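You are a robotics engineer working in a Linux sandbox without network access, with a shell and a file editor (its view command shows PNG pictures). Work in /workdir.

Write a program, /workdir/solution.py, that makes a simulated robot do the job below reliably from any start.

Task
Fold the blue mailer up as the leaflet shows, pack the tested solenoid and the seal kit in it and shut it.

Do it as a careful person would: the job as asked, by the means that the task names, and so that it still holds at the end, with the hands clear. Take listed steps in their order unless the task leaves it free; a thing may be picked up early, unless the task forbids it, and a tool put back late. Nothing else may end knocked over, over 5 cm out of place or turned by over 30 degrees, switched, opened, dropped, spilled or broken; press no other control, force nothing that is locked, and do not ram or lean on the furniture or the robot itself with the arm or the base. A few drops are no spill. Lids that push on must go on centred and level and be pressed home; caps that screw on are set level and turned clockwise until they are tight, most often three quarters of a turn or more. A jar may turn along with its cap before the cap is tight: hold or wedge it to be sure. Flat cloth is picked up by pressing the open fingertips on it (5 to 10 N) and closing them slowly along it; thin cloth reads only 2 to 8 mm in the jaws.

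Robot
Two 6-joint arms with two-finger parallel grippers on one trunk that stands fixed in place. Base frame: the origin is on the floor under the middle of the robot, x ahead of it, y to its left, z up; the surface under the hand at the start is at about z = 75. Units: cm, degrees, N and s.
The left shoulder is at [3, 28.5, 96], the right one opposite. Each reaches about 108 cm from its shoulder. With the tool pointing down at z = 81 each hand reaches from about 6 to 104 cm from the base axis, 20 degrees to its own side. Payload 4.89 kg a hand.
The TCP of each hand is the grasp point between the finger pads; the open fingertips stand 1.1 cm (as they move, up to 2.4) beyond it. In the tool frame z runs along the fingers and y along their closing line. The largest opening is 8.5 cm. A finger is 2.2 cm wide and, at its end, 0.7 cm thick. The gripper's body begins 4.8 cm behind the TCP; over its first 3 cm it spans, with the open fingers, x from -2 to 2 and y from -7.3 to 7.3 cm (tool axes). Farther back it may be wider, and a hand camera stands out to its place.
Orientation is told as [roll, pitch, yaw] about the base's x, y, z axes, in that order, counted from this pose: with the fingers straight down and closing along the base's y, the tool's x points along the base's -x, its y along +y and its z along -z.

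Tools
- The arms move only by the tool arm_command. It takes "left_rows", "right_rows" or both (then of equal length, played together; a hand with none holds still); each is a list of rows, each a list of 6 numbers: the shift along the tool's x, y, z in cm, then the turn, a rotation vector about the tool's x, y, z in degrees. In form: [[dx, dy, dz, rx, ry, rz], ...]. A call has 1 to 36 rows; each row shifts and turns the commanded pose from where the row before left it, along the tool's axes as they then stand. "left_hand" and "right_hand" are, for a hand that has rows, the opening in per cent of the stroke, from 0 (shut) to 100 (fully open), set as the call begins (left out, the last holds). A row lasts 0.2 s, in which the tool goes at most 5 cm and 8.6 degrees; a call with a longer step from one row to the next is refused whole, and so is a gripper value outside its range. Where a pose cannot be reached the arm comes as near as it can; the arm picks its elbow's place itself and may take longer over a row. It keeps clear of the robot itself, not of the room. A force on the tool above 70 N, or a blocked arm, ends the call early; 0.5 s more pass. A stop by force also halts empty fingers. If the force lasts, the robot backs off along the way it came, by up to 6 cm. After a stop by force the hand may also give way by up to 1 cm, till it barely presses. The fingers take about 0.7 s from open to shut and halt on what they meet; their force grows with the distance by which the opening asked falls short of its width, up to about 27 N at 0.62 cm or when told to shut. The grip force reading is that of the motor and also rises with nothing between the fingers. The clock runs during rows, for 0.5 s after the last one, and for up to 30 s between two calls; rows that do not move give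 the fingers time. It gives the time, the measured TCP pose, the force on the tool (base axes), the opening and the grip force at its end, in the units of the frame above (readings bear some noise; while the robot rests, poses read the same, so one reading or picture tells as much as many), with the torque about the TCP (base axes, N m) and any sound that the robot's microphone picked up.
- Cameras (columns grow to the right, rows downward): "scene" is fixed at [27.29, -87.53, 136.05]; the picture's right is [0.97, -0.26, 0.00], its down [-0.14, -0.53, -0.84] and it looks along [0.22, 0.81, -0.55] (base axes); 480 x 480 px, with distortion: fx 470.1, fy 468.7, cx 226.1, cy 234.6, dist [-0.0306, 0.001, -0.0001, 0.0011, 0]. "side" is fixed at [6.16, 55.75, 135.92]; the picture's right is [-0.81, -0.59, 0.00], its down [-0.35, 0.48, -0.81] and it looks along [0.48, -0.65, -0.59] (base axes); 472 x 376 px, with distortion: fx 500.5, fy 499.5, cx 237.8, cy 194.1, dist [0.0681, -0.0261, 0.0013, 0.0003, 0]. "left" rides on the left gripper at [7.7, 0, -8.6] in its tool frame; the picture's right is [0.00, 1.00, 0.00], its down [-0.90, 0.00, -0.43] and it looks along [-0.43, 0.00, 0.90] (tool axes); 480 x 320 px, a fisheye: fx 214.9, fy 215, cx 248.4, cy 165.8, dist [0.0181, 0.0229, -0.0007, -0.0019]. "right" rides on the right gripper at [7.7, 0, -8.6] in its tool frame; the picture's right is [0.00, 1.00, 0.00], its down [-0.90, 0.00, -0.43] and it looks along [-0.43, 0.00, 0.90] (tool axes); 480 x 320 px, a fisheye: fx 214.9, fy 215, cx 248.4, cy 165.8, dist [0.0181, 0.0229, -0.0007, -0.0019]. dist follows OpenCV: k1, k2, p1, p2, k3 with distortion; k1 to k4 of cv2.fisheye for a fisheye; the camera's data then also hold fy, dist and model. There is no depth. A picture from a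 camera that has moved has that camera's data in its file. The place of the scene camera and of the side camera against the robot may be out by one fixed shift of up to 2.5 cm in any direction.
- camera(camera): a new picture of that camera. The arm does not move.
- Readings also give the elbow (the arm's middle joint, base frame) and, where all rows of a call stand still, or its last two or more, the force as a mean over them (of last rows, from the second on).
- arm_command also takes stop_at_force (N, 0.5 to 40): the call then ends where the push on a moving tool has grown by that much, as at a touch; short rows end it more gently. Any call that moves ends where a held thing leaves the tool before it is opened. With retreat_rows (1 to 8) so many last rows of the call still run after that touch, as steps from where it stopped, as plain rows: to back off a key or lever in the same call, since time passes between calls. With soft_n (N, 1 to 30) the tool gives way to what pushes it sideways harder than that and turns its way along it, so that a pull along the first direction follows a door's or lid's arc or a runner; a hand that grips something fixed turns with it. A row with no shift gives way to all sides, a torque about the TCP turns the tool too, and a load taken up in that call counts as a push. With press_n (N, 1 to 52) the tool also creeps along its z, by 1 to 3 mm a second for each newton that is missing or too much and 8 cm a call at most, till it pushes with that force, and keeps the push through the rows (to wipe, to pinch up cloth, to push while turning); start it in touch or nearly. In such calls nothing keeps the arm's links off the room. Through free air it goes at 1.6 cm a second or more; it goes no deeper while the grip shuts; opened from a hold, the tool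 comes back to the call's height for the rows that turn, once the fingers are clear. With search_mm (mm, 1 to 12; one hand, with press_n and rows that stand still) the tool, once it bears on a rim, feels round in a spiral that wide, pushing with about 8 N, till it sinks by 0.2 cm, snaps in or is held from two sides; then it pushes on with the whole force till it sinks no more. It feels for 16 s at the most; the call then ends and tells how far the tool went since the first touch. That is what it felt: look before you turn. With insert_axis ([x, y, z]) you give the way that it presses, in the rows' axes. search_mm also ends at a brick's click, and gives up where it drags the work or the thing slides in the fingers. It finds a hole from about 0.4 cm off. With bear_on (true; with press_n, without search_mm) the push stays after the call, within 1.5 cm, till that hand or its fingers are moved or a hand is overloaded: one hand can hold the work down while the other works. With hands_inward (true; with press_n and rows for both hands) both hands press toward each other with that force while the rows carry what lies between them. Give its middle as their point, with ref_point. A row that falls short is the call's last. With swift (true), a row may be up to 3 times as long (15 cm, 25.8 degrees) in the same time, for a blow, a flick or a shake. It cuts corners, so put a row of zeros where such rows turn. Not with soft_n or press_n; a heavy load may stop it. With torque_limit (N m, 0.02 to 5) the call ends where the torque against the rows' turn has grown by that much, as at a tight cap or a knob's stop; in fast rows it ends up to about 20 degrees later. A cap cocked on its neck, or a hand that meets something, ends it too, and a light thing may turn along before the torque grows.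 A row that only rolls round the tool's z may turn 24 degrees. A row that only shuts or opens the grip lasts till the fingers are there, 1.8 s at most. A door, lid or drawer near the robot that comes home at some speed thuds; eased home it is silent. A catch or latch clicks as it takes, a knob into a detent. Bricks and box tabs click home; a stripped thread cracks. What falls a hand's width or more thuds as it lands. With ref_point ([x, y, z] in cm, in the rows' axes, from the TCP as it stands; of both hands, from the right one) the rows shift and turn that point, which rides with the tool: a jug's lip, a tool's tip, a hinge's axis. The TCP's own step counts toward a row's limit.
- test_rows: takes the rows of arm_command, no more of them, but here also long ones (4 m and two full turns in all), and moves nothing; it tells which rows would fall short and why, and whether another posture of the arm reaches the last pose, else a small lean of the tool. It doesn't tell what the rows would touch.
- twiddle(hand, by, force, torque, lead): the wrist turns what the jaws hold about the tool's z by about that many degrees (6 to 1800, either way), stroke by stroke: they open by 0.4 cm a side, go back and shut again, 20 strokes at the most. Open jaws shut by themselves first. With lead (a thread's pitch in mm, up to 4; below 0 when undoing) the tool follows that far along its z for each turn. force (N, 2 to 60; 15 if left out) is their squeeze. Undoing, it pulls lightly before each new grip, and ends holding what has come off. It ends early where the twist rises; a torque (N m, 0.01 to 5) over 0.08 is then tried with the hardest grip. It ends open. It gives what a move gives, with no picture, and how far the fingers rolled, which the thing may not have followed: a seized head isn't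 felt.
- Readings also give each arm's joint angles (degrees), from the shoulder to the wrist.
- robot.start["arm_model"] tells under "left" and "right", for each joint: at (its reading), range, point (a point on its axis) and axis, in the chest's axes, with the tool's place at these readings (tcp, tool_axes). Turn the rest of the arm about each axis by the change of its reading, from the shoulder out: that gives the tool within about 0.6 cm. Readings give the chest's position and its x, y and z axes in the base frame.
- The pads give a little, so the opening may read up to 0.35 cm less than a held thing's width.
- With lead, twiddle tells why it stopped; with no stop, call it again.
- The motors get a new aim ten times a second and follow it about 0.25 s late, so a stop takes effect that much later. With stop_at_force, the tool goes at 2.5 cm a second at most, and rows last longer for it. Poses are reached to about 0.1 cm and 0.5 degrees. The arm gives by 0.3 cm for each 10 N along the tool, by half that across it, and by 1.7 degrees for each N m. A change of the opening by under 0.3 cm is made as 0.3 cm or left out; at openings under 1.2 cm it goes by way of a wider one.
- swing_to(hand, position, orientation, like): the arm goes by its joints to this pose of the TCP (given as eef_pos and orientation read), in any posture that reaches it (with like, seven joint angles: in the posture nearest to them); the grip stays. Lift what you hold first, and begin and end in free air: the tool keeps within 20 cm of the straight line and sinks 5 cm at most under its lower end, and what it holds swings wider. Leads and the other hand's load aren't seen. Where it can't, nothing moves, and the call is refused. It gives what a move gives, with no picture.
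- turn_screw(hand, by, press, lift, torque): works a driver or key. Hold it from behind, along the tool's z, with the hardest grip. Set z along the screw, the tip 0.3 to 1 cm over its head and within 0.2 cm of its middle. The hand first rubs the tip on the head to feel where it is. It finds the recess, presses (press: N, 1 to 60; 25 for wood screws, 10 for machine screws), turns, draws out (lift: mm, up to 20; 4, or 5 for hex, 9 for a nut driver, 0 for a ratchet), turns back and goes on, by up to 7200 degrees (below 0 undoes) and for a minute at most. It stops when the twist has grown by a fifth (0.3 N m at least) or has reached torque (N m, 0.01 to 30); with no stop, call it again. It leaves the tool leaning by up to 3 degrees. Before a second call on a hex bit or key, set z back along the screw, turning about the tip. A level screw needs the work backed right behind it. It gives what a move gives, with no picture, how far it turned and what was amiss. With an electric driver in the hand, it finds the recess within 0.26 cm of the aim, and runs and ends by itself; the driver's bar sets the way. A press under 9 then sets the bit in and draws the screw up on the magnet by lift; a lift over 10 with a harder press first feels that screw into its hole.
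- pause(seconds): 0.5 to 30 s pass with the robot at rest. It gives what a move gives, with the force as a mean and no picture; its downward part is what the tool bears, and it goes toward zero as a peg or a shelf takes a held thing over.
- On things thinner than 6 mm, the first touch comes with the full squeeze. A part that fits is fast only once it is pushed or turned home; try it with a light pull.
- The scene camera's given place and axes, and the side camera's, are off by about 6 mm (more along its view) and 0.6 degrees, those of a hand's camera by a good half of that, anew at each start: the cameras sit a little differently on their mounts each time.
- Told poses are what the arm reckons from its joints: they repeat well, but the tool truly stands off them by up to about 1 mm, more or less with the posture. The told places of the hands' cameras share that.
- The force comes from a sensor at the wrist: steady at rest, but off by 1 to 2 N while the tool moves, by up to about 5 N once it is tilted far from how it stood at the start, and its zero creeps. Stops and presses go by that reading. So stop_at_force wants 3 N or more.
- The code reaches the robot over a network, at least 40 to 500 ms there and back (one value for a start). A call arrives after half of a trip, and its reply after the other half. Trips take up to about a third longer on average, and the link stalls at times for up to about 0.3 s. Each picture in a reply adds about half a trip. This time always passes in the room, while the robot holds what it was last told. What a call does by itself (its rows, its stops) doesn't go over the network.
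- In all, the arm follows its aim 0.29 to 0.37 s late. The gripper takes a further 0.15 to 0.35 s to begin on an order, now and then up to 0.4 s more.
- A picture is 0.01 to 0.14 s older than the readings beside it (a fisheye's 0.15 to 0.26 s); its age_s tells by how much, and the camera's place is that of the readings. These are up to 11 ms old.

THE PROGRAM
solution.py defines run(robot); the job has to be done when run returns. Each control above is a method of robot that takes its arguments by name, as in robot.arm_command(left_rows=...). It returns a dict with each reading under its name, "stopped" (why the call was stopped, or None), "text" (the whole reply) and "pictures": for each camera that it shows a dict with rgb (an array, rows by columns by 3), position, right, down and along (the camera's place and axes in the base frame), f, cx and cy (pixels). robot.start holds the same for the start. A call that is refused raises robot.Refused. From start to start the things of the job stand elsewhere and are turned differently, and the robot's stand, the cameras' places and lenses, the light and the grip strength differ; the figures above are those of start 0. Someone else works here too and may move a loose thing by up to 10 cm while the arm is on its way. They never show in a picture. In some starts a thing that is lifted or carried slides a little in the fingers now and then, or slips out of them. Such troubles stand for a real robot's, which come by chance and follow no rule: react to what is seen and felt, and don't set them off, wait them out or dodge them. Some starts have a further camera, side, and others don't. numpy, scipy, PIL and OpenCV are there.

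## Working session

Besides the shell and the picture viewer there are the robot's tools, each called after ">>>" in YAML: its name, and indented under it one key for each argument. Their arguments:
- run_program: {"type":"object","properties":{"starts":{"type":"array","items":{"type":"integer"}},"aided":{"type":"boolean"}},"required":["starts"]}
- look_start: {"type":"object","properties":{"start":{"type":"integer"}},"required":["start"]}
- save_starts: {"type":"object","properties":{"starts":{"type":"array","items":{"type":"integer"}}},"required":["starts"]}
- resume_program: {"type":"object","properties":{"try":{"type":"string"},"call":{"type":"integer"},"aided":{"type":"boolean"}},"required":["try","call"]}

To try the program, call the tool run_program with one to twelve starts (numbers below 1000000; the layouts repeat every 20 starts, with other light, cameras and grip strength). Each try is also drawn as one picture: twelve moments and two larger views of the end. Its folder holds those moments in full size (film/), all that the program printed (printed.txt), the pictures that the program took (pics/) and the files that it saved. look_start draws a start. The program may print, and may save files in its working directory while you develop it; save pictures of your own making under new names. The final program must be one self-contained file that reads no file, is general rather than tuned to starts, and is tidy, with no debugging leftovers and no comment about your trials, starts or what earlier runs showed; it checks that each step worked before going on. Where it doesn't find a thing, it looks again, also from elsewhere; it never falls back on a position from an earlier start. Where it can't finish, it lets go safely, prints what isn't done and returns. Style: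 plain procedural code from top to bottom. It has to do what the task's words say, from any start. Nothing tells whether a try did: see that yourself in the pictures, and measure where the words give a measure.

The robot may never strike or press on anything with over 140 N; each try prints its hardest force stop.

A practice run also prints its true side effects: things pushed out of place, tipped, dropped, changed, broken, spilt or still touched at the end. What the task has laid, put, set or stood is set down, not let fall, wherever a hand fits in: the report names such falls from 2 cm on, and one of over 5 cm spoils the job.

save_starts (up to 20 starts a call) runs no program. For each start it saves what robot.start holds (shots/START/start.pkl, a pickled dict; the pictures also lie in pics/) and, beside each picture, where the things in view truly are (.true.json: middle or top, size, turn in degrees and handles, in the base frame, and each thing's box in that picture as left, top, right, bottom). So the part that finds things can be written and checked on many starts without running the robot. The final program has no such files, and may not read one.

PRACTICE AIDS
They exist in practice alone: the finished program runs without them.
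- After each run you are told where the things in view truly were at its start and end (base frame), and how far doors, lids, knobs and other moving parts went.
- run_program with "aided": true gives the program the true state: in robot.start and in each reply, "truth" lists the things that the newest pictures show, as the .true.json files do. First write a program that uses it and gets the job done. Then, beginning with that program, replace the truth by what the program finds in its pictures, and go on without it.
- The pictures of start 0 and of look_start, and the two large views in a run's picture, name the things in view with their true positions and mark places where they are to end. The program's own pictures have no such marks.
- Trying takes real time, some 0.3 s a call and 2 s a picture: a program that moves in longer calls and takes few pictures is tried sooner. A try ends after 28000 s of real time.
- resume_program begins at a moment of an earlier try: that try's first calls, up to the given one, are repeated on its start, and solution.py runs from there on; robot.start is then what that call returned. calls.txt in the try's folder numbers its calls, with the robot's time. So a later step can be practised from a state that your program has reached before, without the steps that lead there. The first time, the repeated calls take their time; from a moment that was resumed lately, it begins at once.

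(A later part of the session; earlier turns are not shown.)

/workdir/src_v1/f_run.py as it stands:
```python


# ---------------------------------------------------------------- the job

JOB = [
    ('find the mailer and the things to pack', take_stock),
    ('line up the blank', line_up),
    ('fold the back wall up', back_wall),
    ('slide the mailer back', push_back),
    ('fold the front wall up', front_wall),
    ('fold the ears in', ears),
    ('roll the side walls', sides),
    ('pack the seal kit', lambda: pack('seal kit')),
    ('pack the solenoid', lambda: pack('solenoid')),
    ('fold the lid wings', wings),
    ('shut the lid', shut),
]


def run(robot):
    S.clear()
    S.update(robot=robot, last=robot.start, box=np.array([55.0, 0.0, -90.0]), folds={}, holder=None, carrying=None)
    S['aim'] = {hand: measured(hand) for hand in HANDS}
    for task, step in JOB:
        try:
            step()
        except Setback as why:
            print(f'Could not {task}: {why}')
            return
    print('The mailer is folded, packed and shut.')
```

```bash
cd /workdir; ls; ls dev; wc -l src/*; cat src/d_table.py
```

```text
__pycache__
dev
pics
runs
shots
solution.py
src
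src_v1
start0
tmp_a.png
v
b.sh
e1.py
ed.py
geo.py
hook.py
l.sh
last.py
last.sh
lib.py
lk.py
m.sh
runs.txt
s.sh
show.py
solution_run070.py
stages.py
t1.py
t10.py
t11.py
t12.py
t13.py
t14.py
t15.py
t2.py
t3.py
t4.py
t5.py
t6.py
t7.py
t8.py
t9.py
tools.py
x.py
x.sh
x1.py
x2.py
x3.py
x4.py
x5.py
x6.py
x7.py
   68 src/a_base.py
  292 src/b_vision.py
  212 src/c_motion.py
  269 src/d_table.py
  490 src/e_fold.py
   68 src/f_run.py
 1399 total


# ---------------------------------------------------------------- the table and the things on it

CELL = 0.5
CELLS = grid(14, 96, -64, 64, CELL)
MIDDLE = np.array([0, 8.4, 0])
CORNER = np.array([15.32, 6.3])
STAND = 16.0
LIKE = 0.76
LOW, HIGH = 2.0, 9.8


def covered(places, rims, margin):
    """The cells of the table within `margin` of these outlines, laid at any of these places."""
    mask = np.zeros(CELLS.shape[:2], np.uint8)
    for place in places:
        for rim in rims:
            cv2.fillPoly(mask, [np.round((to_base(place, rim)[:, :2] - CELLS[0, 0]) / CELL).astype(np.int32)[:, ::-1].copy()], 1)
    return clearance(mask == 0) <= margin


def clearance(free):
    return CELL * cv2.distanceTransform(free.astype(np.uint8), cv2.DIST_L2, 5)


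def oblong(u0, u1, v0, v1):
    return np.array([(u0, v0, 0), (u1, v0, 0), (u1, v1, 0), (u0, v1, 0)], float)


def footprint(name, margin):
    half = THINGS[name]['length'] / 2, THINGS[name]['width'] / 2
    return covered([S[name]], [oblong(-half[0], half[0], -half[1], half[1])], margin)


def lay_out(pics):
    """Map the bare table, and choose where the mailer lies for its back wall, its front wall and all the rest."""
    x, y = CELLS[..., 0], CELLS[..., 1]
    views = [from_above(pic, CELLS, 0) for pic in pics]
    floor = sum(shown & (tone[..., 0] - tone[..., 2] > 0.25) for tone, shown in views) / np.maximum(sum(s for _, s in views), 1)
    drop = np.convolve(floor[:, abs(y[0] - S['box'][1] + 5) < 20].mean(1), [-1] * 5 + [1] * 5, 'same')
    edge = S['edge'] = x[np.argmax(drop * (x[:, 0] < S['box'][0])), 0] - 1.5 * CELL

    def plain(tone):
        return (np.ptp(tone, axis=2) < 0.28) & (greenness(tone) < 0.08) & (abs(tone.mean(2)) < 0.85)

    votes = sum(shown * (plain(tone) - 0.4) for tone, shown in views)
    bare = cv2.medianBlur((votes > 0).astype(np.uint8), 3) > 0
    bare |= covered([S['box']], card(FLAT), 1.5)
    for name in THINGS:
        bare |= footprint(name, 2.0)
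    S['bare'] = bare & (x > edge)

    blocked = y[0, bare[(x[:, 0] > edge + 2) & (x[:, 0] < edge + 26)].mean(0) < 0.88]
    middle = (blocked[blocked < S['box'][1]].max(initial=-50) + blocked[blocked > S['box'][1]].min(initial=50)) / 2
    middle = float(np.clip(middle, -7, 8))
    S['spots'] = dict(back=np.array([edge + 9, middle, -90]),
                      front=np.array([max(50, edge + 16), middle, -90]),
                      work=np.array([max(50, edge + 8), middle, -90]))


def leftmost_corner(yaw):
    """The inner corner of the blank that lies farthest to the robot's left, as the signs of its u and v."""
    return max(((1, 1), (1, -1), (-1, 1), (-1, -1)), key=lambda signs: (rot(Z, yaw)[:2, :2] @ (CORNER * signs))[1])


def route():
    """Places of the flat blank on its way to where the back wall is folded.

    It turns as near to the robot as keeps it off the stand, and its weight and the fingers on the table.
    """
    def turning(yaw):
        corner = rot(Z, yaw)[:2, :2] @ (CORNER * leftmost_corner(yaw))
        x = S['edge'] + max(abs(corner[0]) + 2.4, 13 - (rot(Z, yaw) @ MIDDLE)[0])
        return np.array([max(x, goal[0], STAND + 1.8 - (outline @ rot(Z, yaw)[0]).min()), goal[1], yaw])

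    outline = np.vstack(card(FLAT))
    start, goal = S['box'], S['spots']['back']
    turn = wrap(goal[2] - start[2])
    turns = [turning(start[2] + by) for by in span(0, turn, 3)]
    return [*np.linspace(start, turns[0], 20), *turns]


def needed_room():
    """The cells that the mailer and the hands will sweep."""
    back, front, work = (S['spots'][k] for k in ('back', 'front', 'work'))
    return (covered(route(), card(FLAT) + [oblong(-18, 18, -9, 9)], 1.5)
            | covered(np.linspace(back, front, 8), card({**FLAT, 'back': 90}) + [oblong(-24, 24, -16, 9)], 1.0)
            | covered([work], [oblong(-38, 38, -7, 5), oblong(-21, 21, -10, 13)], 0.5))


def survey_sides():
    return view_from(56, 0, apart=32, height=28, pitch=12)


def seek(name):
    """Look the whole table over for a thing."""
    for views in (survey, survey_sides):
        score, place = find_thing(views(), name)
        if score > LIKE:
            S[name] = place
            return
    raise Setback(f'the {name} is nowhere to be seen')


def thing_grip(name):
    """The tool's axes for a thing that lies along v, and the lowest point of its fingertips."""
    return axes(-V, 0, -10), np.array([1.1, 0, reach(THINGS[name]['width'])])


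def grip_yaw(hand, name):
    """The turn of the hand for taking a thing: its camera toward the robot, unless that cramps the arm or meets the lid."""
    def merit(turn):
        u, v, _ = to_local(S['box'], to_base([*S[name][:2], turn], [-11, 0, 0]))
        room = np.hypot(max(abs(u) - 13.5, 0), max(abs(v) - 6, 0)) if S['folds']['back'] > 45 else 9
        wrist = np.linalg.norm(to_base([*S[name][:2], turn], [-4.3, 0, 0])[:2] - ARM_BASE[hand])
        return min(room, 7) + min(wrist, 31) - abs(turn - 20 * SIDE[hand]) / 100 - 9 * (abs(turn) > 160)

    return max((wrap(S[name][2]), wrap(S[name][2] + 180)), key=merit) - 90


def hover(hand, name, place):
    """Bring the open hand over a thing; where it has far to turn, it goes by way of its home turn."""
    R, off = thing_grip(name)
    height = max(where(hand, off)[2], 10)
    if abs(wrap(place[2] + 90) - heading(-measured(hand)[1][:, 0])) > 150:
        go(hand, [0, -0.9, height], R, off, OPEN, [*place[:2], -90])
    go(hand, [0, -0.9, height], R, off, OPEN, place)
    approach(hand, [0, -0.9, 10], R, off, place)


def beside_mailer(name):
    """The way from the folded mailer's walls to a thing, in the mailer frame."""
    point = to_local(S['box'], [*S[name][:2], TABLE])
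    return point - np.clip(point, [-9.5, -5.8, 0], [9.5, 5.8, 0])


def draw_away(hand, name):
    """Press on a thing that lies too close to the mailer to be taken, and slide it away."""
    point, R = to_local(S['box'], [*S[name][:2], TABLE]), axes(-V, 0, -10)
    if not beside_mailer(name).any():
        raise Setback(f'the {name} lies on the mailer')
    away = (11 - np.linalg.norm(beside_mailer(name))) * unit(beside_mailer(name))
    go(hand, point + 10 * Z, R, width=0)
    if not go(hand, point + Z, R, step=0.25, stop_at_force=5):
        raise Setback(f'the {name} was not felt')
    press(hand, -Z, 7, away, rest=0)
    S[name][:2] = to_base(S['box'], point + away)[:2]
    let_go(hand)


def pick(name):
    """Take a thing across its width and lift it a little. Gives the hand that holds it."""
    width = THINGS[name]['width']
    R, off = thing_grip(name)
    hand = None
    for _ in range(5):
        nearer = 'left' if S[name][1] > S['spots']['work'][1] else 'right'
        if hand not in (None, nearer):
            lift_hands()
            view_from(55, S['spots']['work'][1])
        elif hand and S['folds']['back'] > 45:
            rise(hand, 30)
        hand = nearer
        yaw = grip_yaw(hand, name)
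        hover(hand, name, [*S[name][:2], yaw])
        score, seen = find_thing([snap(hand)], name, S[name], (12, 12))
        if score < LIKE - 0.1:
            seek(name)
            continue
        moved = np.linalg.norm((seen - S[name])[:2]) > 1.2 or abs(wrap(seen[2] - S[name][2], 180)) > 10
        S[name] = seen
        if S['locked'] and np.linalg.norm(beside_mailer(name)) < width / 2 + 5.5:
            draw_away(hand, name)
        elif not moved:
            break
    else:
        raise Setback(f'the {name} could not be made out')
    place = [*seen[:2], yaw + wrap(seen[2] - 90 - yaw, 180)]
    go(hand, [0, -0.9, 6], R, off, min(OPEN, width + 3.2), place)
    approach(hand, [0, -0.9, 0.25], R, off, place)
    grip(hand, 0)
    if not holds(hand, name):
        raise Setback(f'the {name} is not between the fingers')
    S['carrying'] = (hand, name)
    shift(hand, (LOW - 0.25) * Z, step=0.6, rest=0)
    return hand


def holds(hand, name):
    return abs(opening(hand) - THINGS[name]['width'] + 0.1) < 0.5


def carry(hand, name, goal, height, yaw=None):
    """Take the held thing to a spot of the table, turning it to lie along `yaw`; it goes high only over clutter."""
    start, R = measured(hand)
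    off = thing_grip(name)[1]
    line = np.round((np.linspace(start[:2], goal[:2], 30) - CELLS[0, 0]) / CELL).astype(int)
    free = S['bare'] & ~np.any([footprint(other, 0) for other in THINGS if other != name], 0)
    room = map_coordinates(clearance(free | (CELLS[..., 0] < S['edge'] + 1)), line.T, order=0)
    height = max(height, HIGH if room.min() < min(4.5, room[0] - 0.5, room[-1] - 0.5) else 0)
    shift(hand, max(height - where(hand, off)[2], 0) * Z, step=1.5, rest=0)
    place = [*goal[:2], heading(-R[:, 0]) - 90 if yaw is None else yaw]
    go(hand, [0, -0.9, height], thing_grip(name)[0], off, place=place, step=2, turn=6)
    if not holds(hand, name):
        raise Setback(f'the {name} has slipped')


def set_down(hand, name, floor):
    """Lower what the hand holds till it rests at this height, and let it go."""
    _, off = thing_grip(name)
    drop = where(hand, off)[2] - floor
    touched = shift(hand, -(drop - 1.2) * Z, step=0.4, rest=0, stop_at_force=6) or feel(hand, -1.8 * Z)
    if not touched or where(hand, off)[2] > floor + 4:
        raise Setback(f'the {name} did not come to rest')
    note_place(hand, name)
    grip(hand, THINGS[name]['width'] + 0.8)
    shift(hand, 3 * Z, step=0.5, rest=0)
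    rise(hand, 14)


def note_place(hand, name):
    """Note that a thing is no longer carried and lies about where the hand is."""
    p, R = measured(hand)
    S[name] = np.array([*p[:2], heading(R[:, 0])])
    S['carrying'] = None


def make_room():
    """Move the things to pack out of the way of the work, if they lie in it."""
    room = needed_room()
    for name in THINGS:
        if not (footprint(name, 0.3) & room).any():
            continue
        others = np.any([footprint(other, 3) for other in THINGS if other != name], 0)
        spare = np.minimum(clearance(S['bare'] & ~others) - 1.0, clearance(~room))
        own_side = (CELLS[..., 1] - S['spots']['work'][1]) * (S[name][1] - S['spots']['work'][1]) > 0
        merit = np.minimum(spare, 7) - 0.03 * np.linalg.norm(CELLS - S[name][:2], axis=2)
        cramped = np.any([np.linalg.norm(CELLS - base, axis=2) < 36 for base in ARM_BASE.values()], 0)
        merit[~own_side | cramped | (CELLS[..., 0] > 82)] = -np.inf
        best = np.unravel_index(np.argmax(merit), merit.shape)
        if spare[best] < 3:
            raise Setback(f'there is no room to put the {name} aside')
        if np.linalg.norm(CELLS[best] - S[name][:2]) > 2:
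            hand = pick(name)
            carry(hand, name, CELLS[best], LOW, -90)
            set_down(hand, name, 0)
            rise(hand, 30)


def take_stock():
    """Find the flat blank and the two things, and plan the use of the table."""
    pics = survey()
    place, _, fit = find_mailer(pics, FLAT)
    if fit < 0.8:
        pics += survey_sides()
        place, _, fit = find_mailer(pics, FLAT)
    if fit < 0.7:
        raise Setback('the flat mailer is nowhere to be seen')
    x, y, _ = to_base(place, MIDDLE)
    pics += view_from(np.clip(x, 45, 68), y, apart=15, height=24, pitch=0, yaw=85)
    if np.linalg.norm((find_mailer(pics[-2:], FLAT, place)[0] - place)[:2]) > 2:
        raise Setback('the mailer was moved')
    pics, S['box'] = calibrate(pics, place)
    for name in THINGS:
        score, S[name] = find_thing(pics, name)
        if score < LIKE:
            seek(name)
    lay_out(pics)
```

```bash
cd /workdir; cat src/f_run.py; cat dev/m.sh; cat dev/ed.py
```

```text
# ---------------------------------------------------------------- the job

def withdraw(hand):
    """Set down or let go what a hand has, and draw it back along its fingers."""
    S['aim'][hand] = measured(hand)
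    if S['carrying'] and S['carrying'][0] == hand:
        name = S['carrying'][1]
        if holds(hand, name):
            if S['folds']['front'] > 45 and abs(where(hand)[0]) < 18:
                carry_to(hand, name, 24 * SIDE[hand], -0.5, HIGH)
            set_down(hand, name, 0)
        else:
            note_place(hand, name)
            S['fallen'].append(name)
    if S['aim'][hand][0][2] < TABLE + 31:
        if opening(hand) > 0.15:
            grip(hand, opening(hand) + 2)
        with suppress(Setback):
            shift(hand, -10 * rot(Z, -S['box'][2]) @ S['aim'][hand][1][:, 2], step=1, stop_at_force=25)
        rise(hand, 34)
    S['last'] = S['robot'].swing_to(hand=hand, position=[56, -26 * SIDE[hand], TABLE + 36], orientation=[0, 0, 0],
                                    like=S['robot'].start[hand + '_joint angles'])
    S['aim'][hand], S['pics'] = measured(hand), None


def back_off():
    """Get both hands clear, the one that holds the mailer last."""
    holder, S['holder'] = S['holder'] or ['right'], None
    for hand in (OTHER[holder[0]], holder[0]):
        try:
            withdraw(hand)
        except (Setback, S['robot'].Refused) as why:
            print(f'The {hand} hand did not come clear: {why}')


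JOB = [
    ('find the mailer and the things to pack', take_stock),
    ('line up the blank', line_up),
    ('fold the back wall up', back_wall),
    ('fold the front wall up', front_wall),
    ('fold the ears in', ears),
    ('roll the side walls', sides),
    ('pack the solenoid', lambda: pack('solenoid')),
    ('pack the seal kit', lambda: pack('seal kit')),
    ("fold the lid's wings", wings),
    ('shut the lid', shut),
]


def run(robot):
    S.clear()
    S.update(robot=robot, last=robot.start, box=np.array([55.0, 0.0, -90.0]), folds=dict(FLAT),
             pics=None, holder=None, carrying=None, clicks=0, locked=[], fallen=[])
    S['aim'] = {hand: measured(hand) for hand in HANDS}
    for index, (task, step) in enumerate(JOB):
        for _ in range(6):
            try:
                step()
                break
            except (Setback, robot.Refused) as why:
                print(f'Setback on the way to {task}: {why}')
                back_off()
        else:
            print('Not done: ' + '; '.join(task for task, _ in JOB[index:]))
            return
    print('The mailer is folded, packed and shut.')
#!/bin/bash
# dev/m.sh            -> logging build;  dev/m.sh final -> clean build;  dev/m.sh RUN CALL FIRST COUNT -> resume build
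cd /workdir; cat src/*.py > solution.py
if [ "$1" != final ]; then
  cat dev/hook.py >> solution.py
  if [ -n "$2" ]; then python3 - "$@" >> solution.py <<'PY'
import sys,base64
run,call,first,count=sys.argv[1:5]
b=base64.b64encode(__import__('zlib').compress(open(f'/workdir/runs/{run}/S_{call}.pkl','rb').read())).decode()
print(f"open('S_{call}.pkl','wb').write(__import__('zlib').decompress(__import__('base64').b64decode('{b}')))")
print(f"RESUME=('S_{call}.pkl',{first},{count})")
PY
  else echo "RESUME=None" >> solution.py; fi
fi
python3 -m py_compile solution.py
def sub(path, old, new):
    s=open(path).read()
    assert s.count(old)==1, (path, old, s.count(old))
    open(path,'w').write(s.replace(old,new))
def between(path, a, b, new):
    s=open(path).read()
    i=s.index(a); j=s.index(b,i) if b else len(s)
    open(path,'w').write(s[:i]+new+s[j:])
A,B,C,D,E,F=[f'/workdir/src/{n}.py' for n in ('a_base','b_vision','c_motion','d_table','e_fold','f_run')]
```

```bash
cd /workdir; cat src/e_fold.py
```

```text
# ---------------------------------------------------------------- sliding the blank

def slide(corners, places):
    """Set a fingertip of each hand in one of the blank's inner corners and take the blank through these places."""
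    def pose(hand, gap, height, place=None):
        return at([*(CORNER + gap) * corners[hand], height], axes(camera[hand]), place=place)

    halfway = rot(Z, (places[0][2] + places[-1][2]) / 2)
    camera = {hand: max((U, -U), key=lambda side: halfway @ side @ [-1, -0.4 * SIDE[hand], 0]) for hand in HANDS}
    move({hand: [pose(hand, 0.75, 10)] for hand in HANDS}, widths={hand: 0 for hand in HANDS})
    floor = {}
    for hand in HANDS:
        if move({hand: [pose(hand, 0.75, 0.7)]}, step=0.5, stop_at_force=9):
            raise Setback('something lies beside the mailer')
        floor[hand] = where(hand)[2] + 0.05 if feel(hand, -1.1 * Z) else 0.0
        if floor[hand] > 0.24:
            raise Setback('a finger came down on the mailer')
    paths = {hand: [pose(hand, 0.75, floor[hand])] + [pose(hand, 0, floor[hand], place) for place in [S['box'], *places]]
             for hand in HANDS}
    if move(paths, step=0.8, turn=3, rest=2, stop_at_force=28):
        raise Setback('the mailer is caught on something')
    S['box'] = np.array([*places[-1][:2], wrap(places[-1][2])])
    move({hand: [pose(hand, 0.5, floor[hand] + 0.1), pose(hand, 0.5, 10)] for hand in HANDS})


def lies_at(spot, within=1.0):
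    return np.linalg.norm((S['box'] - spot)[:2]) < within and abs(wrap(S['box'][2] - spot[2])) < 2.5 * within


def line_up():
    """Slide and turn the flat blank till its lid points away from the robot, a quarter turn at most in a stroke."""
    for _ in range(5):
        look()
        make_room()
        look()
        if lies_at(S['spots']['back']):
            return
        places = route()
        first = places[0][2] + np.clip(places[-1][2] - places[0][2], -4, 4)
        su, sv = leftmost_corner(first)
        stroke = [place for place in places if abs(wrap(place[2] + heading(CORNER * (su, sv)) - 90)) < 73]
        slide({'left': (su, sv), 'right': (-su, -sv)}, stroke)
    raise Setback('the blank would not go into place')


# ---------------------------------------------------------------- back and front wall

def behind(hinge, out, angle, radius, R, up=Z):
    """Pose of the shut fingertips against the outer face of a panel that stands at this angle."""
    normal = R.T @ swing(np.zeros(3), out, angle + 90, 1, up=up)
    return at(swing(hinge, out, angle, radius, -(0.15 + 1.1 * abs(normal[0]) + 0.43 * abs(normal[1])), up), R)


def find_edge(hand, edge, out):
    """Set the fingertips on the table beside a cut edge of the flat card, and creep up to it."""
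    R, spot = axes(-V), edge + 1.7 * out
    go(hand, spot + 10 * Z, R, width=0)
    approach(hand, spot + 0.7 * Z, R)
    floor = where(hand)[2] + 0.05 if feel(hand, -1.1 * Z) else 0.0
    if floor > 0.26:
        raise Setback('the finger came down on the card')
    go(hand, spot + floor * Z, R, rest=2)
    if not feel(hand, -2.2 * out):
        raise Setback('the edge of the card was not found')


def pry(hand, hinge, out, length, top, push):
    """Raise a flat panel: a corner of the fingertips presses on its cut edge and goes round its crease."""
    off = np.array([1.1 * (out @ V), 0, 2.4])
    find_edge(hand, np.array([*hinge, 0]) + out * (length + 0.2), out)
    hinge = where(hand, off) - out * length
    for _ in range(7):
        if force(hand) @ out > push - 4:
            break
        shift(hand, -0.2 * out, step=0.1, rest=2)
    for _ in range(12):
        arm = where(hand, off) - hinge
        angle = np.degrees(np.arctan2(arm[2], arm @ out))
        radial = swing(np.zeros(3), out, angle + 5, 1)
        if angle > top - 4 or force(hand) @ radial < 3:
            break
        press(hand, -radial, push, swing(np.zeros(3), out, angle + 95, 0.175 * length), rest=0)
    shift(hand, out + 0.5 * Z, step=0.3, rest=0)
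    rise(hand, 10)
    if angle < top - 12:
        raise Setback('the finger slipped off the edge of the card')


def overfold(hand, hinge, out, finger):
    """Push a wall far over, so that it springs back to upright."""
    move({hand: [finger(a) for a in span(60, 142)]}, step=1)
    aim = 142
    for _ in range(6):
        arm = where(hand) - hinge
        angle = np.degrees(np.arctan2(arm[2] - 0.4, arm @ out))
        if angle > 161 or np.linalg.norm(force(hand)) > 44:
            break
        by = np.clip(164 - angle, 3, 9)
        aim += by
        if aim < 160:
            move({hand: [finger(aim)]}, step=0.3)
        else:
            shift(hand, -0.09 * by * Z, step=0.3)
    move({hand: [finger(a) for a in span(150, 75)]}, step=1)


def hold_side(hand):
    s = SIDE[hand]
    hold(hand, (18 * s, 0), axes(s * U, 15 * s, 0), OPEN, 25)


def carry_lid_over(hand):
    """Take the tuck flap, raising it first if it lies flat, and swing it over with the lid and the back wall."""
    s, other = SIDE[hand], OTHER[hand]
    hinge = np.array([0, 5.65, 0.15])
    back, flap = max(S['folds']['back'], 0), S['folds']['flap']
    if back + flap < 28:
        hold(other, (-s, -1), axes(-V, 0, -10), OPEN, 32)
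        pry(hand, (1.5 * s, 23.11), V, 5.84, 60, 17)
        flap = 32
    else:
        hold_side(other)

    def on_flap(back, slope, radius):
        return at(swing(swing(hinge, V, back, 17.46), V, slope, radius), R)

    R = axes(s * U, 0, 10)
    middle = swing(swing(hinge, V, back, 17.46), V, back + flap, 3.2)
    travel(hand, middle + 4.5 * Z, R, width=6.5)
    approach(hand, middle - 0.2 * Z, R)
    move({hand: [on_flap(back, 80, 2.3)]}, step=0.3)
    if not 0.15 < grip(hand, 0) < 0.6:
        raise Setback('the tuck flap is not between the fingers')
    move({hand: [on_flap(a, 80, 2.3) for a in span(back, 0)]}, rest=0)
    feel(hand, -2.5 * Z)
    off = R.T @ (swing(hinge, V, 0, 17.46) - where(hand, np.zeros(3)))
    if abs(where(other)[0]) < 9:
        let_go(other)
        hold_side(other)

    def carried(angle):
        lean = 90 - np.interp(angle, [0, 70, 140], [80, 100, 125])
        return at(swing(hinge, V, angle, 17.35), axes(s * U, 0, lean), off)

    move({hand: [carried(a) for a in (*span(0, 143), *span(143, 76))]})
    if opening(hand) < 0.15:
        raise Setback('the tuck flap slipped out of the fingers')
    grip(hand, 3)
    rise(hand, 28)


def back_wall():
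    """Bring the back wall up by the lid, and crease it with a finger, both with the hand that is nearer."""
    hand = 'left' if S['spots']['back'][1] > 0 else 'right'
    s, hinge = SIDE[hand], np.array([0, 5.65, 0.15])

    def finger(angle):
        return behind(hinge, V, angle, 5.6, axes(s * U, 15 * s, np.interp(angle, [70, 150], [30, 0])))

    look('back', 'flap')
    if S['folds']['back'] < 58:
        line_up()
        carry_lid_over(hand)
    else:
        hold_side(OTHER[hand])
    R = axes(s * U, 15 * s, 30)
    move({hand: [at([20 * s, 12, 25], axes(s * U)), at([19 * s, 15, 7], R), at([0, 14, 6], R), finger(60)]}, widths={hand: 0})
    overfold(hand, hinge, V, finger)
    shift(hand, 5 * V + 2 * Z, rest=0)
    shift(hand, 20 * s * U, rest=0)
    let_go(OTHER[hand])
    S['folds'].update({f'{side} back ear': -38 for side in HANDS}, flap=5)
    if look('back', expect=92) < 78:
        raise Setback('the back wall does not stay up')


def push_back():
    """Slide the mailer away from the table's edge, so that the front wall lies on the table."""
    for _ in range(3):
        if S['box'][0] > S['spots']['front'][0] - 1.5:
            return
        slide({hand: (SIDE[hand], -1) for hand in HANDS}, [S['spots']['front']])
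        look()
    raise Setback('the mailer would not go into place')


def front_wall():
    """Raise the front wall by its edge, hook a finger under it and crease it."""
    hinge = np.array([-4.5, -5.65, 0.15])

    def finger(angle):
        R = axes(-V, -22, np.interp(angle, [60, 130], [-25, -8]))
        return behind(hinge, -V, angle, np.interp(angle, [60, 140], [5.0, 5.3]), R)

    flat = look('front') < 22
    push_back()
    R = axes(-V, 20, -10)
    travel('right', [1, -5, 6] if flat else [1, -3, 12], R, width=0)
    hold('right', (1, 2.6), R, 0, 32)
    if flat:
        press('right', -Z, 32, -0.4 * V, rest=3, bear_on=True)
        pinned = where('right')
        pry('left', (-2.5, -5.65), -V, 6.45, 66, 12)
        S['box'][:2] = to_base(S['box'], where('right') - pinned)[:2]
    R = axes(-V, -22, -25)
    move({'left': [at([-4.5, v, z], R) for v, z in ((-14, 7), (-13, 1.6), (-11.8, 1.6))] + [finger(60)]},
         step=1, widths={'left': 0})
    overfold('left', hinge, -V, finger)
    shift('left', -2.5 * V, rest=0)
    rise('left', 14)
    let_go('right')
    for hand in HANDS:
        shift(hand, 16 * SIDE[hand] * U + 4 * Z, rest=0)
    S['folds'].update({f'{hand} front ear': -36 for hand in HANDS})
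    if look('front', expect=90) < 70:
        raise Setback('the front wall does not stay up')


# ---------------------------------------------------------------- ears and side walls

def release(hand):
    s = SIDE[hand]
    grip(hand, 3)
    S['holder'] = None
    shift(hand, [3.5 * s, 0, 10], rest=0)
    shift(hand, [14 * s, 0, 2])


def clasp(hand, v, z):
    """Hold the mailer by the upper edge of an upright panel, taking over from the other hand."""
    if S['holder'] == (hand, v, z):
        return
    s = SIDE[hand]
    R, spot = axes(s * U, 20 * s, 0), np.array([3.8 * s, v, z])
    rise(hand, z + 11)
    move({hand: [at(spot + [u * s, 0, 8.5], R) for u in (15, 3.1)]}, widths={hand: 5.5})
    approach(hand, spot, R)
    if not 0.15 < grip(hand, 0) < 0.6:
        raise Setback('the card is not between the fingers')
    if S['holder']:
        release(OTHER[hand])
    S['holder'] = (hand, v, z)


def hold_front(hand):
    """Hold the mailer by its front wall where the hands reach all round it; the other hand feels where its side ends."""
    s, other = SIDE[hand], OTHER[hand]
    clasp(hand, -5.65, 3.6)
    if not lies_at(S['spots']['work'], 0.8):
        S['box'] = S['spots']['work'].copy()
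        go(hand, [3.8 * s, -5.65, 3.6], axes(s * U, 20 * s, 0), step=1, turn=2, rest=2)
    if S['folds'][other + ' side'] < 20:
        end = np.array([-23.33 * s, 0, 0])
        find_edge(other, end, -s * U)
        S['box'][:2] = to_base(S['box'], (where(other) - end) * U)[:2]
        shift(other, -1.5 * s * U + Z, step=0.5, rest=0)
        rise(other, 10)


def fold_in(hand, hinge, ahead, heights, inward):
    """Sweep an ear or a wing round its upright crease till it lies flat, so that it springs back to square."""
    s = SIDE[hand]

    def finger(angle):
        height = np.interp(angle, [0, 90, 150], heights)
        R = axes(-V, s * np.interp(angle, [60, 100, 140, 172], [54, 43, 30, 20]),
                 ahead * np.interp(angle, [-10, 25, 90, 140, 172], inward))
        return behind(np.array([*hinge, height]), s * U, angle, 4.0, R, up=ahead * V)

    R, v = axes(-V, 54 * s, 0), hinge[1] - 6.1 * ahead
    move({hand: [at([22 * s, v, heights[0] + 9], R), at([12.2 * s, v, heights[0]], R)]}, widths={hand: 0})
    move({hand: [finger(a) for a in span(-10, 172, 8)]}, step=1, rest=2)
    move({hand: [finger(a) for a in span(172, 75, 8)]}, step=1)
    shift(hand, 11 * s * U + 9 * Z)


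def ears():
    look()
    for hand in HANDS:
        hold_front(OTHER[hand])
        fold_in(hand, (9 * SIDE[hand], 5.68), -1, (2.4, 1.7, 1.1), (0, 8, 8, 14, 19))
        fold_in(hand, (9 * SIDE[hand], -5.68), 1, (2.4, 1.7, 1.1), (0, 0, 0, 2, 10))
    release('left')
    S['folds']['front'] = 90
    if look(*EARS, expect=90) < 0:
        raise Setback('an ear still stands out')
    S['folds'].update(dict.fromkeys(EARS, 90))


def square_back(hand):
    """Set the back wall all but upright by a wing of the lid, and sweep that wing back a little.

    Farther back the ears would stand too high for the side walls; farther in the wing would catch them.
    """
    s = SIDE[hand]

    def on_wing(back, sweep, away=(0, 0, 0)):
        crease = np.array([8.23 * s, 5.65 + 12.35 * np.tan(np.radians(90 - back)), 12.5])
        return at(swing(crease, s * U, sweep, 3.3, up=V) + away, rot(Z, sweep * s) @ axes(s * U, 20 * s, 0))

    back = np.clip(S['folds']['back'], 62, 88.4)
    rise(hand, 20)
    move({hand: [on_wing(back, 0, [u * s, 0, 6]) for u in (12, 2.2)]}, widths={hand: 6.5})
    if move({hand: [on_wing(back, 0)]}, step=0.5, stop_at_force=9) or not 0.15 < grip(hand, 0) < 0.6:
        raise Setback("the lid's wing is not between the fingers")
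    move({hand: [on_wing(88.4, 18)]}, step=0.4, turn=3, rest=2)
    S['folds']['back'] = 88.4
    grip(hand, 3.5)
    shift(hand, [12 * s, 1.5, 3])


def raise_side(hand, hinge, width):
    """Tip the mailer to get a finger under a flat side, lift it, and bend its top and inner wall inward."""
    other, s = OTHER[hand], SIDE[hand]
    out, level = s * U, S['aim'][other]

    def tilted(angle):
        pivot, Q = to_base(S['box'], -9.33 * out), rot(rot(Z, S['box'][2]) @ (-s * V), angle)
        return pivot + Q @ (level[0] - pivot), Q @ level[1]

    def finger(wall, top, flap, lean, gap=0.0):
        knee = swing(swing(hinge, out, wall, 6.5), out, wall + top, 0.67)
        return at(swing(knee, out, wall + top + flap, 3.2, -0.15), axes(-V, lean * s, 0),
                  (0, s * (gap / 2 + 0.35), reach(gap)))

    R, pad = axes(-V, 55 * s, 0), (0, 1.05 * s, -0.2)
    go(hand, [28 * s, hinge[1], 12], R, width=0)
    approach(hand, [26.5 * s, hinge[1], 3.6], R, pad)
    move({other: [tilted(4), tilted(9)]}, step=0.6)
    go(hand, [22.1 * s, hinge[1], 3.6], R, pad, step=1)
    move({other: [tilted(4), level]}, step=0.6)
    move({hand: [at(swing(hinge, out, a, 13.3), R, pad) for a in span(16, 52)]}, step=1)

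    stages = np.array([(55, 8, 8, 50), (90, 10, 8, 35), (90, 50, 8, 20), (90, 85, 8, 0)], float)
    move({hand: [finger(*x) for i in (0, 1) for x in np.linspace(stages[i], stages[i + 1], 8)]}, step=1)
    for gap in (1.5, 3, width):
        move({hand: [finger(*stages[2], gap)]}, step=0.5, widths={hand: gap})
    move({hand: [finger(*x, width) for x in np.linspace(stages[2], stages[3], 6)[1:]]}, step=1)


def straddle_side(hand, hinge, width):
    """Stand up a side that is bent but not locked with one finger, and bring the other over its top."""
    s = SIDE[hand]

    def finger(angle, radius, lean=55):
        return at(swing(hinge, s * U, angle, radius, -0.22), axes(-V, lean * s, 0), (0, -s * width / 2, reach(width)))

    move({hand: [finger(35, 21), finger(11, 17)]}, widths={hand: width})
    move({hand: [finger(a, 5.9) for a in span(30, 90)] + [finger(90, 5.9, lean) for lean in span(55, 0)]}, step=0.8)


def side_wall(hand):
    """Raise a side over its ears, roll its top and its inner wall down inside, and press the tabs home."""
    s, width = SIDE[hand], 4.4
    out, front = s * U, -1.6 * V
    hinge = front + 9.33 * out + 0.15 * Z
    hold_front(OTHER[hand])
    square_back(hand)
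    clicks = S.setdefault((hand, 'clicks'), S['clicks'])
    if S['folds'][hand + ' side'] < 35:
        raise_side(hand, hinge, width)
    else:
        straddle_side(hand, hinge, width)
    R = axes(-V)
    move({hand: [at(front + (9.55 - width / 2) * out + z * Z, R, (0, 0, reach(width))) for z in (5.5, 3.0)]}, step=0.4)
    R = axes(-V, -6 * s, 0)
    for width in (3.4, 2.6, 2.0, 1.1):
        go(hand, front + 9.52 * out + 5.6 * Z, R, (0, -s * max(width, 1.3) / 2, reach(width) - 3.75), width, step=0.5, rest=3)
    shift(hand, -0.6 * Z, step=0.15)
    if S['clicks'] == clicks:
        shift(hand, 0.6 * Z, step=0.15)
        grip(hand, 0)
    pinched = opening(hand)
    grip(hand, 3)
    rise(hand, 12)
    if not 0.6 < pinched < 2.2:
        raise Setback(f'the {hand} side wall did not close over its ears')

    R = axes(-V, 0, -15)
    go(hand, 9 * out + 11 * Z, R, width=0)
    approach(hand, 9 * out + 7.9 * Z, R)
    if not feel(hand, -1.5 * Z):
        raise Setback(f'the {hand} side wall does not stay up')
    press(hand, -Z, 32, rest=10)
    let_go(hand)
    shift(hand, 12 * out + 4 * Z)
    if S['clicks'] == clicks:
        raise Setback(f'the tabs of the {hand} side wall did not click home')
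    S['locked'].append(hand)


def sides():
    look(*SIDES)
    for hand in HANDS[::-1]:
        if hand not in S['locked']:
            side_wall(hand)
    if S['holder']:
        release(S['holder'][0])
    if look(*SIDES, expect=90) < 78:
        raise Setback('a side wall does not stay up')
    S['folds'].update(dict.fromkeys(SIDES, 90))


# ---------------------------------------------------------------- packing and shutting

def packed(name):
    look()
    return find_thing(S['pics'], name, S['box'], (7, 3.5))[0] > THINGS[name]['like_in_box']


def carry_to(hand, name, u, v, height):
    carry(hand, name, to_base(S['box'], [u, v, 0]), height, S['box'][2])


def pack(name):
    """Carry a thing round the mailer to its side, where the way in is clear of the upright lid, and set it inside."""
    if packed(name):
        return
    hand = pick(name)
    u, v, _ = where(hand)
    s = np.sign(u)
    if abs(u) < 26:
        carry(hand, name, to_base(S['box'], [27 * s, v, 0]), HIGH if abs(u) < 10 and abs(v) < 6 else LOW)
        carry_to(hand, name, 27 * s, v, LOW)
    carry_to(hand, name, 22 * s, -0.5, LOW)
    carry_to(hand, name, *THINGS[name]['slot'], HIGH)
    set_down(hand, name, 0.3)
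    shift(hand, 22 * SIDE[hand] * U)
    if not packed(name):
        raise Setback(f'the {name} is not to be seen in the mailer')


def wings():
    look()
    for hand in HANDS[::-1]:
        clasp(OTHER[hand], 5.7, 21.0)
        fold_in(hand, (8.23 * SIDE[hand], 5.7), -1, (13, 13, 13), (0, 8, 12, 20, 25))
    release('right')
    if look(*WINGS, expect=90) < 65:
        raise Setback('a wing of the lid still stands out')


def shut():
    """Crease the tuck flap, then take flap and lid between the fingers and steer the flap in behind the front wall."""
    hinge, width = np.array([0, 5.65, 6.65]), 4.5

    def knee(lid, u):
        return swing(hinge + u * U, V, 90 + lid, 10.96)

    def bent(lid, flap, off=0.0):
        point = swing(knee(lid, 3.8), V, 90 + lid + flap, 3.4)
        return at(point, rot(U, min(lid + flap, 73)) @ axes(U, 20, 0), TIP + off * Z)

    def on_flap(lid, flap, radius, lean):
        point = swing(knee(lid, 2), V, 90 + lid + flap, radius, -0.2)
        return at(point, axes(U, 0, -lean), (0, width / 2, reach(width)))

    def on_lid(lid, lean):
        point = swing(hinge + 2 * U, V, 90 + lid, 6.85, -0.15)
        return at(point, axes(U, 0, -lean), (0, -width / 2, reach(width)))

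    def through(pose, stages):
        move({'right': [pose(*x) for a, b in zip(stages, stages[1:]) for x in np.linspace(a, b, 8)]}, step=1)

    look('lid', 'flap')
    lid, flap = S['folds']['lid'], S['folds']['flap']
    if lid + flap < 25:
        lid = flap = 0
    move({'right': [bent(0, 0, 9), bent(lid, flap, 5)]}, widths={'right': 5.5})
    if move({'right': [bent(lid, flap)]}, step=0.5, stop_at_force=9) or not 0.15 < grip('right', 0) < 0.6:
        raise Setback('the tuck flap is not between the fingers')
    R, off, rim = axes(-U, -22, 0), (-0.5, 0, reach(7)), np.array([-9.48, 0, 6.85])
    go('left', rim + [-10, 0, 8], R, off, 7)
    approach('left', rim + 0.9 * Z, R, off)
    bear('left', 25)

    through(bent, [(lid, flap), (-12, 85), (0, 42)])
    grip('right', width)
    shift('right', [2, -4, 5])
    go('right', [2, 7, 28], axes(U))
    through(on_flap, [(0, 20, 5.3, 0), (3, 70, 5.0, 0), (3, 112, 4.4, 0), (30, 118, 4.4, 0), (54, 120, 3.9, 10),
                      (62, 118, 3.6, 16), (70, 112, 3.2, 22)])
    through(on_lid, [(70, 22), (76, 0), (88, -15), (93, -15)])
    rise('right', 16)
    let_go('left')
    look('lid', 'flap', expect=90)
    if S['folds']['lid'] < 68 or S['folds']['flap'] < 78:
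        raise Setback('the lid does not stay shut with its flap inside')
```

```bash
cd /workdir; cat src/a_base.py src/c_motion.py
```

```text
"""Fold the blue mailer, pack the solenoid and the seal kit in it, and shut it.

Mailer frame: the origin is on the table under the middle of the mailer's floor, u runs along the floor's
long side, v toward the lid, z up. The mailer is worked on with its lid away from the robot, so u points
to the robot's right. Units are cm, degrees and N.
"""
import re
from contextlib import suppress
from itertools import product

import cv2
import numpy as np
from scipy.ndimage import binary_fill_holes, map_coordinates
from scipy.optimize import least_squares
from scipy.spatial.transform import Rotation

TABLE = 75.0
U, V, Z = np.eye(3)
DOWN = np.diag([-1.0, 1.0, -1.0])
HANDS = ('left', 'right')
SIDE = {'left': -1, 'right': 1}
OTHER = {'left': 'right', 'right': 'left'}
OPEN = 8.5
TIP = (0, 0, 2.4)
ARM_BASE = {'left': np.array([6, 42]), 'right': np.array([6, -42])}

S = {}


class Setback(Exception):
    """A step did not do what it should."""


# ---------------------------------------------------------------- geometry

def unit(v):
    return np.asarray(v, float) / np.linalg.norm(v)


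def rot(axis, angle):
    return Rotation.from_rotvec(unit(axis) * np.radians(angle)).as_matrix()


def wrap(angle, period=360.0):
    return (angle + period / 2) % period - period / 2


def heading(v):
    return np.degrees(np.arctan2(v[1], v[0]))


def span(a, b, by=4):
    return np.linspace(a, b, max(2, int(np.ceil(abs(b - a) / by)) + 1))


def swing(hinge, out, angle, radius, side=0.0, up=Z):
    """A point on a panel that has turned by this angle from `out` toward `up`, `side` off its plane."""
    a = np.radians(angle)
    return hinge + radius * (np.cos(a) * out + np.sin(a) * up) + side * (np.cos(a) * up - np.sin(a) * out)


def to_base(place, points):
    """Points of a thing that lies on the table at place = (x, y, yaw), in the base frame."""
    return np.asarray(points, float) @ rot(Z, place[2]).T + [place[0], place[1], TABLE]


def to_local(place, points):
    return (np.asarray(points, float) - [place[0], place[1], TABLE]) @ rot(Z, place[2])


# ---------------------------------------------------------------- moving the hands

def axes(camera, to_u=0.0, to_v=0.0):
    """Tool axes with the fingers down, the camera on that side and the wrist leaning over by these angles."""
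    R = np.column_stack([camera, np.cross(-Z, camera), -Z])
    up = unit([np.tan(np.radians(to_u)), np.tan(np.radians(to_v)), 1.0])
    return R if up[2] > 0.999999 else rot(np.cross(Z, up), np.degrees(np.arccos(up[2]))) @ R


def reach(width):
    """How far the fingertips stand beyond the TCP at this opening."""
    return np.sqrt(5.7 ** 2 - (width / 2 - 0.53) ** 2) - 3.27


def at(point, R, off=TIP, place=None):
    """The pose that puts the tool's point `off` at a point of the mailer frame (or of the frame at `place`)."""
    place = S['box'] if place is None else place
    return to_base(place, np.asarray(point, float) - R @ np.asarray(off, float)), rot(Z, place[2]) @ R


def measured(hand):
    turn = Rotation.from_euler('xyz', S['last'][hand + '_orientation'], degrees=True).as_matrix()
    return np.array(S['last'][hand + '_eef_pos'], float), turn @ DOWN


def where(hand, off=TIP):
    p, R = measured(hand)
    return to_local(S['box'], p + R @ np.asarray(off, float))


def force(hand):
    return np.array(S['last'][hand + '_wrist_force']) @ rot(Z, S['box'][2])


def opening(hand):
    return S['last'][hand + '_grip_width']


def turn_between(R0, R1):
    return Rotation.from_matrix(R0.T @ R1).as_rotvec(degrees=True)


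def send(poses, widths, options):
    """One call that takes the hands through these poses, a row each. Gives the reason why it stopped, if any."""
    for hand, path in poses.items():
        pairs = zip([S['aim'][hand]] + path, path)
        options = {**options, hand + '_rows': [[float(x) for x in (*(R0.T @ (p1 - p0)), *turn_between(R0, R1))]
                                               for (p0, R0), (p1, R1) in pairs]}
        if hand in widths:
            options[hand + '_hand'] = float(np.clip(100 * widths[hand] / OPEN, 0, 100))
    S['last'], S['pics'] = S['robot'].arm_command(**options), None
    S['clicks'] += (S['last'].get('heard') or '').count('click')
    why = S['last']['stopped'] or ''
    for hand, path in poses.items():
        (p, R), (q, Q) = path[-1], measured(hand)
        load = np.array(S['last'][hand + '_wrist_force'])
        push = np.linalg.norm(load)
        if 'press_n' in options and not why:
            S['aim'][hand] = (q - Q @ (load @ Q * [0.015, 0.015, 0.03]), Q)
        elif why or push < 2 and len(path) > 1 and path[-1] is path[-2]:
            S['aim'][hand] = (q, Q)
        else:
            S['aim'][hand] = (p, R)
        short = np.linalg.norm(q - p) > 1 + 0.04 * push or np.linalg.norm(turn_between(R, Q)) > 3.5 + 0.25 * push
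        if short and not why and 'press_n' not in options and np.abs(options[hand + '_rows']).max() > 0.01:
            S['aim'][hand] = (q, Q)
            raise Setback(f'the {hand} hand could not get where it was sent')
    return why


def move(paths, step=4.0, turn=8.0, rest=1, widths=None, **options):
    """Take the hands through their poses together. True if a touch (stop_at_force) ended the move."""
    poses = {hand: [S['aim'][hand]] for hand in paths}
    for goals in zip(*paths.values()):
        legs = [(poses[hand][-1], goal) for hand, goal in zip(paths, goals)]
        count = int(max(max(np.linalg.norm(b[0] - a[0]) / step, np.linalg.norm(turn_between(a[1], b[1])) / turn)
                        for a, b in legs) + 0.999) or 1
        for hand, ((p0, R0), (p1, R1)) in zip(paths, legs):
            twist = turn_between(R0, R1)
            poses[hand] += [(p0 + (p1 - p0) * t, R0 @ Rotation.from_rotvec(twist * t, degrees=True).as_matrix())
                            for t in np.arange(1, count + 1) / count]
    poses = {hand: path[1:] + [path[-1]] * rest for hand, path in poses.items()}
    while next(iter(poses.values())):
        why = send({hand: path[:36] for hand, path in poses.items()}, widths or {}, options)
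        if 'left the tool' in why and not S.get('carrying'):
            row = re.search(r'row (\d+)', why)
            left_over = {hand: path[min(int(row.group(1)) if row else 36, len(path)) - 1:] for hand, path in poses.items()}
            return move(left_over, step, turn, 0, widths, **options)
        if 'changed by as' in why:
            return True
        if why:
            raise Setback(why)
        poses = {hand: path[36:] for hand, path in poses.items()}
    return False


def go(hand, point, R, off=TIP, width=None, place=None, **options):
    return move({hand: [at(point, R, off, place)]}, widths=None if width is None else {hand: width}, **options)


def travel(hand, point, R, off=TIP, width=None, place=None):
    """Go to a pose by way of the air straight above it."""
    p, R = at(point, R, off, place)
    start, held = S['aim'][hand]
    height = max(p[2], start[2])
    move({hand: [(np.array([*start[:2], height]), held), (np.array([*p[:2], height]), R), (p, R)]}, rest=2,
         widths=None if width is None else {hand: width})


def shift(hand, by, **options):
    p, R = S['aim'][hand]
    return move({hand: [(p + rot(Z, S['box'][2]) @ np.asarray(by, float), R)]}, **options)


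def grip(hand, width):
    shift(hand, [0, 0, 0], rest=3, widths={hand: width})
    return opening(hand)


def press(hand, direction, push, by=(0, 0, 0), rest=8, **options):
    """Push along this direction with this force, while the hand shifts `by`."""
    axis = S['aim'][hand][1].T @ rot(Z, S['box'][2]) @ direction
    shift(hand, by, step=0.12, rest=rest, press_n=push, insert_axis=[float(x) for x in axis], **options)


def feel(hand, by):
    """Creep this far, or till the hand touches something."""
    return shift(hand, by, step=0.1, rest=0, stop_at_force=4)


def approach(hand, point, R, off=TIP, place=None):
    """Go to a pose that should be in free air, and stop if it is not."""
    if go(hand, point, R, off, place=place, step=0.5, stop_at_force=9):
        raise Setback(f'something is in the way of the {hand} hand')


def rise(hand, height):
    """Lift the TCP to this height over the table: straight up, unless the arm is at full stretch."""
    p, R = S['aim'][hand]
    arm = p[:2] - ARM_BASE[hand]
    spot = ARM_BASE[hand] + arm * min(1, (92 - height / 4) / np.linalg.norm(arm))
    move({hand: [(np.array([*spot, max(p[2], TABLE + height)]), R)]})
    S['aim'][hand] = measured(hand)


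def bear(hand, push):
    """Come down on the card and keep pressing on it."""
    if not shift(hand, -1.6 * Z, step=0.15, rest=0, stop_at_force=5):
        raise Setback(f'the {hand} hand found nothing to bear on')
    press(hand, -Z, push, bear_on=True)


def hold(hand, point, R, width, push):
    """Pin a flat part of the card to the table with the fingertips."""
    down = np.sign(np.round(R.T @ -Z, 3))
    off = np.array([0, 0, reach(width)])
    lowest = off + [1.1 * down[0], (width / 2 + 0.43) * down[1], 0]
    travel(hand, [*point, 6], R, off, width)
    approach(hand, [*point, 1.0 + (R @ (off - lowest))[2]], R, off)
    bear(hand, push)


def let_go(hand):
    shift(hand, 2 * Z, step=0.4)
    rise(hand, 12)


# ---------------------------------------------------------------- looking

def snap(hand):
    return develop(hand, S['robot'].camera(camera=hand)['pictures'][hand])


def view_from(x, y, apart=19, height=33, pitch=5, yaw=0):
    """Pictures of both hand cameras, with the hands side by side over this spot."""
    def pose(hand):
        s = SIDE[hand]
        return np.array([x, y - s * apart, TABLE + height]), rot(Z, s * yaw) @ rot(V, pitch) @ DOWN

    move({hand: [pose(hand)] for hand in HANDS}, rest=2, widths={hand: OPEN for hand in HANDS})
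    return [snap(hand) for hand in HANDS]


def lift_hands():
    for hand in HANDS:
        if measured(hand)[0][2] < TABLE + 30:
            rise(hand, 30)


def survey():
    lift_hands()
    return view_from(62, 0, pitch=-3) + view_from(52, 0, pitch=25)


def look(*creases, expect=None):
    """Find the mailer again and measure these creases, which should be near `expect`. Gives their smallest angle."""
    folds = {**S['folds'], **dict.fromkeys(creases if expect else [], expect)}
    loose = list(dict.fromkeys([*creases, *(['back'] if folds['back'] > 20 else [])]))
    pics = S['pics']
    if not pics:
        lift_hands()
        pics = view_from(np.clip(S['box'][0] + 5, 48, 64), np.clip(S['box'][1], -10, 10))
    place, seen, fit = find_mailer(pics, folds, S['box'], loose)
    if fit < 0.8:
        pics = pics + survey()
        place, seen, fit = find_mailer(pics, folds, S['box'], loose)
    if fit < 0.7:
        raise Setback('the mailer does not look as it should')
    S.update(box=place, folds=seen, pics=pics)
    return min((seen[name] for name in creases), default=None)
```

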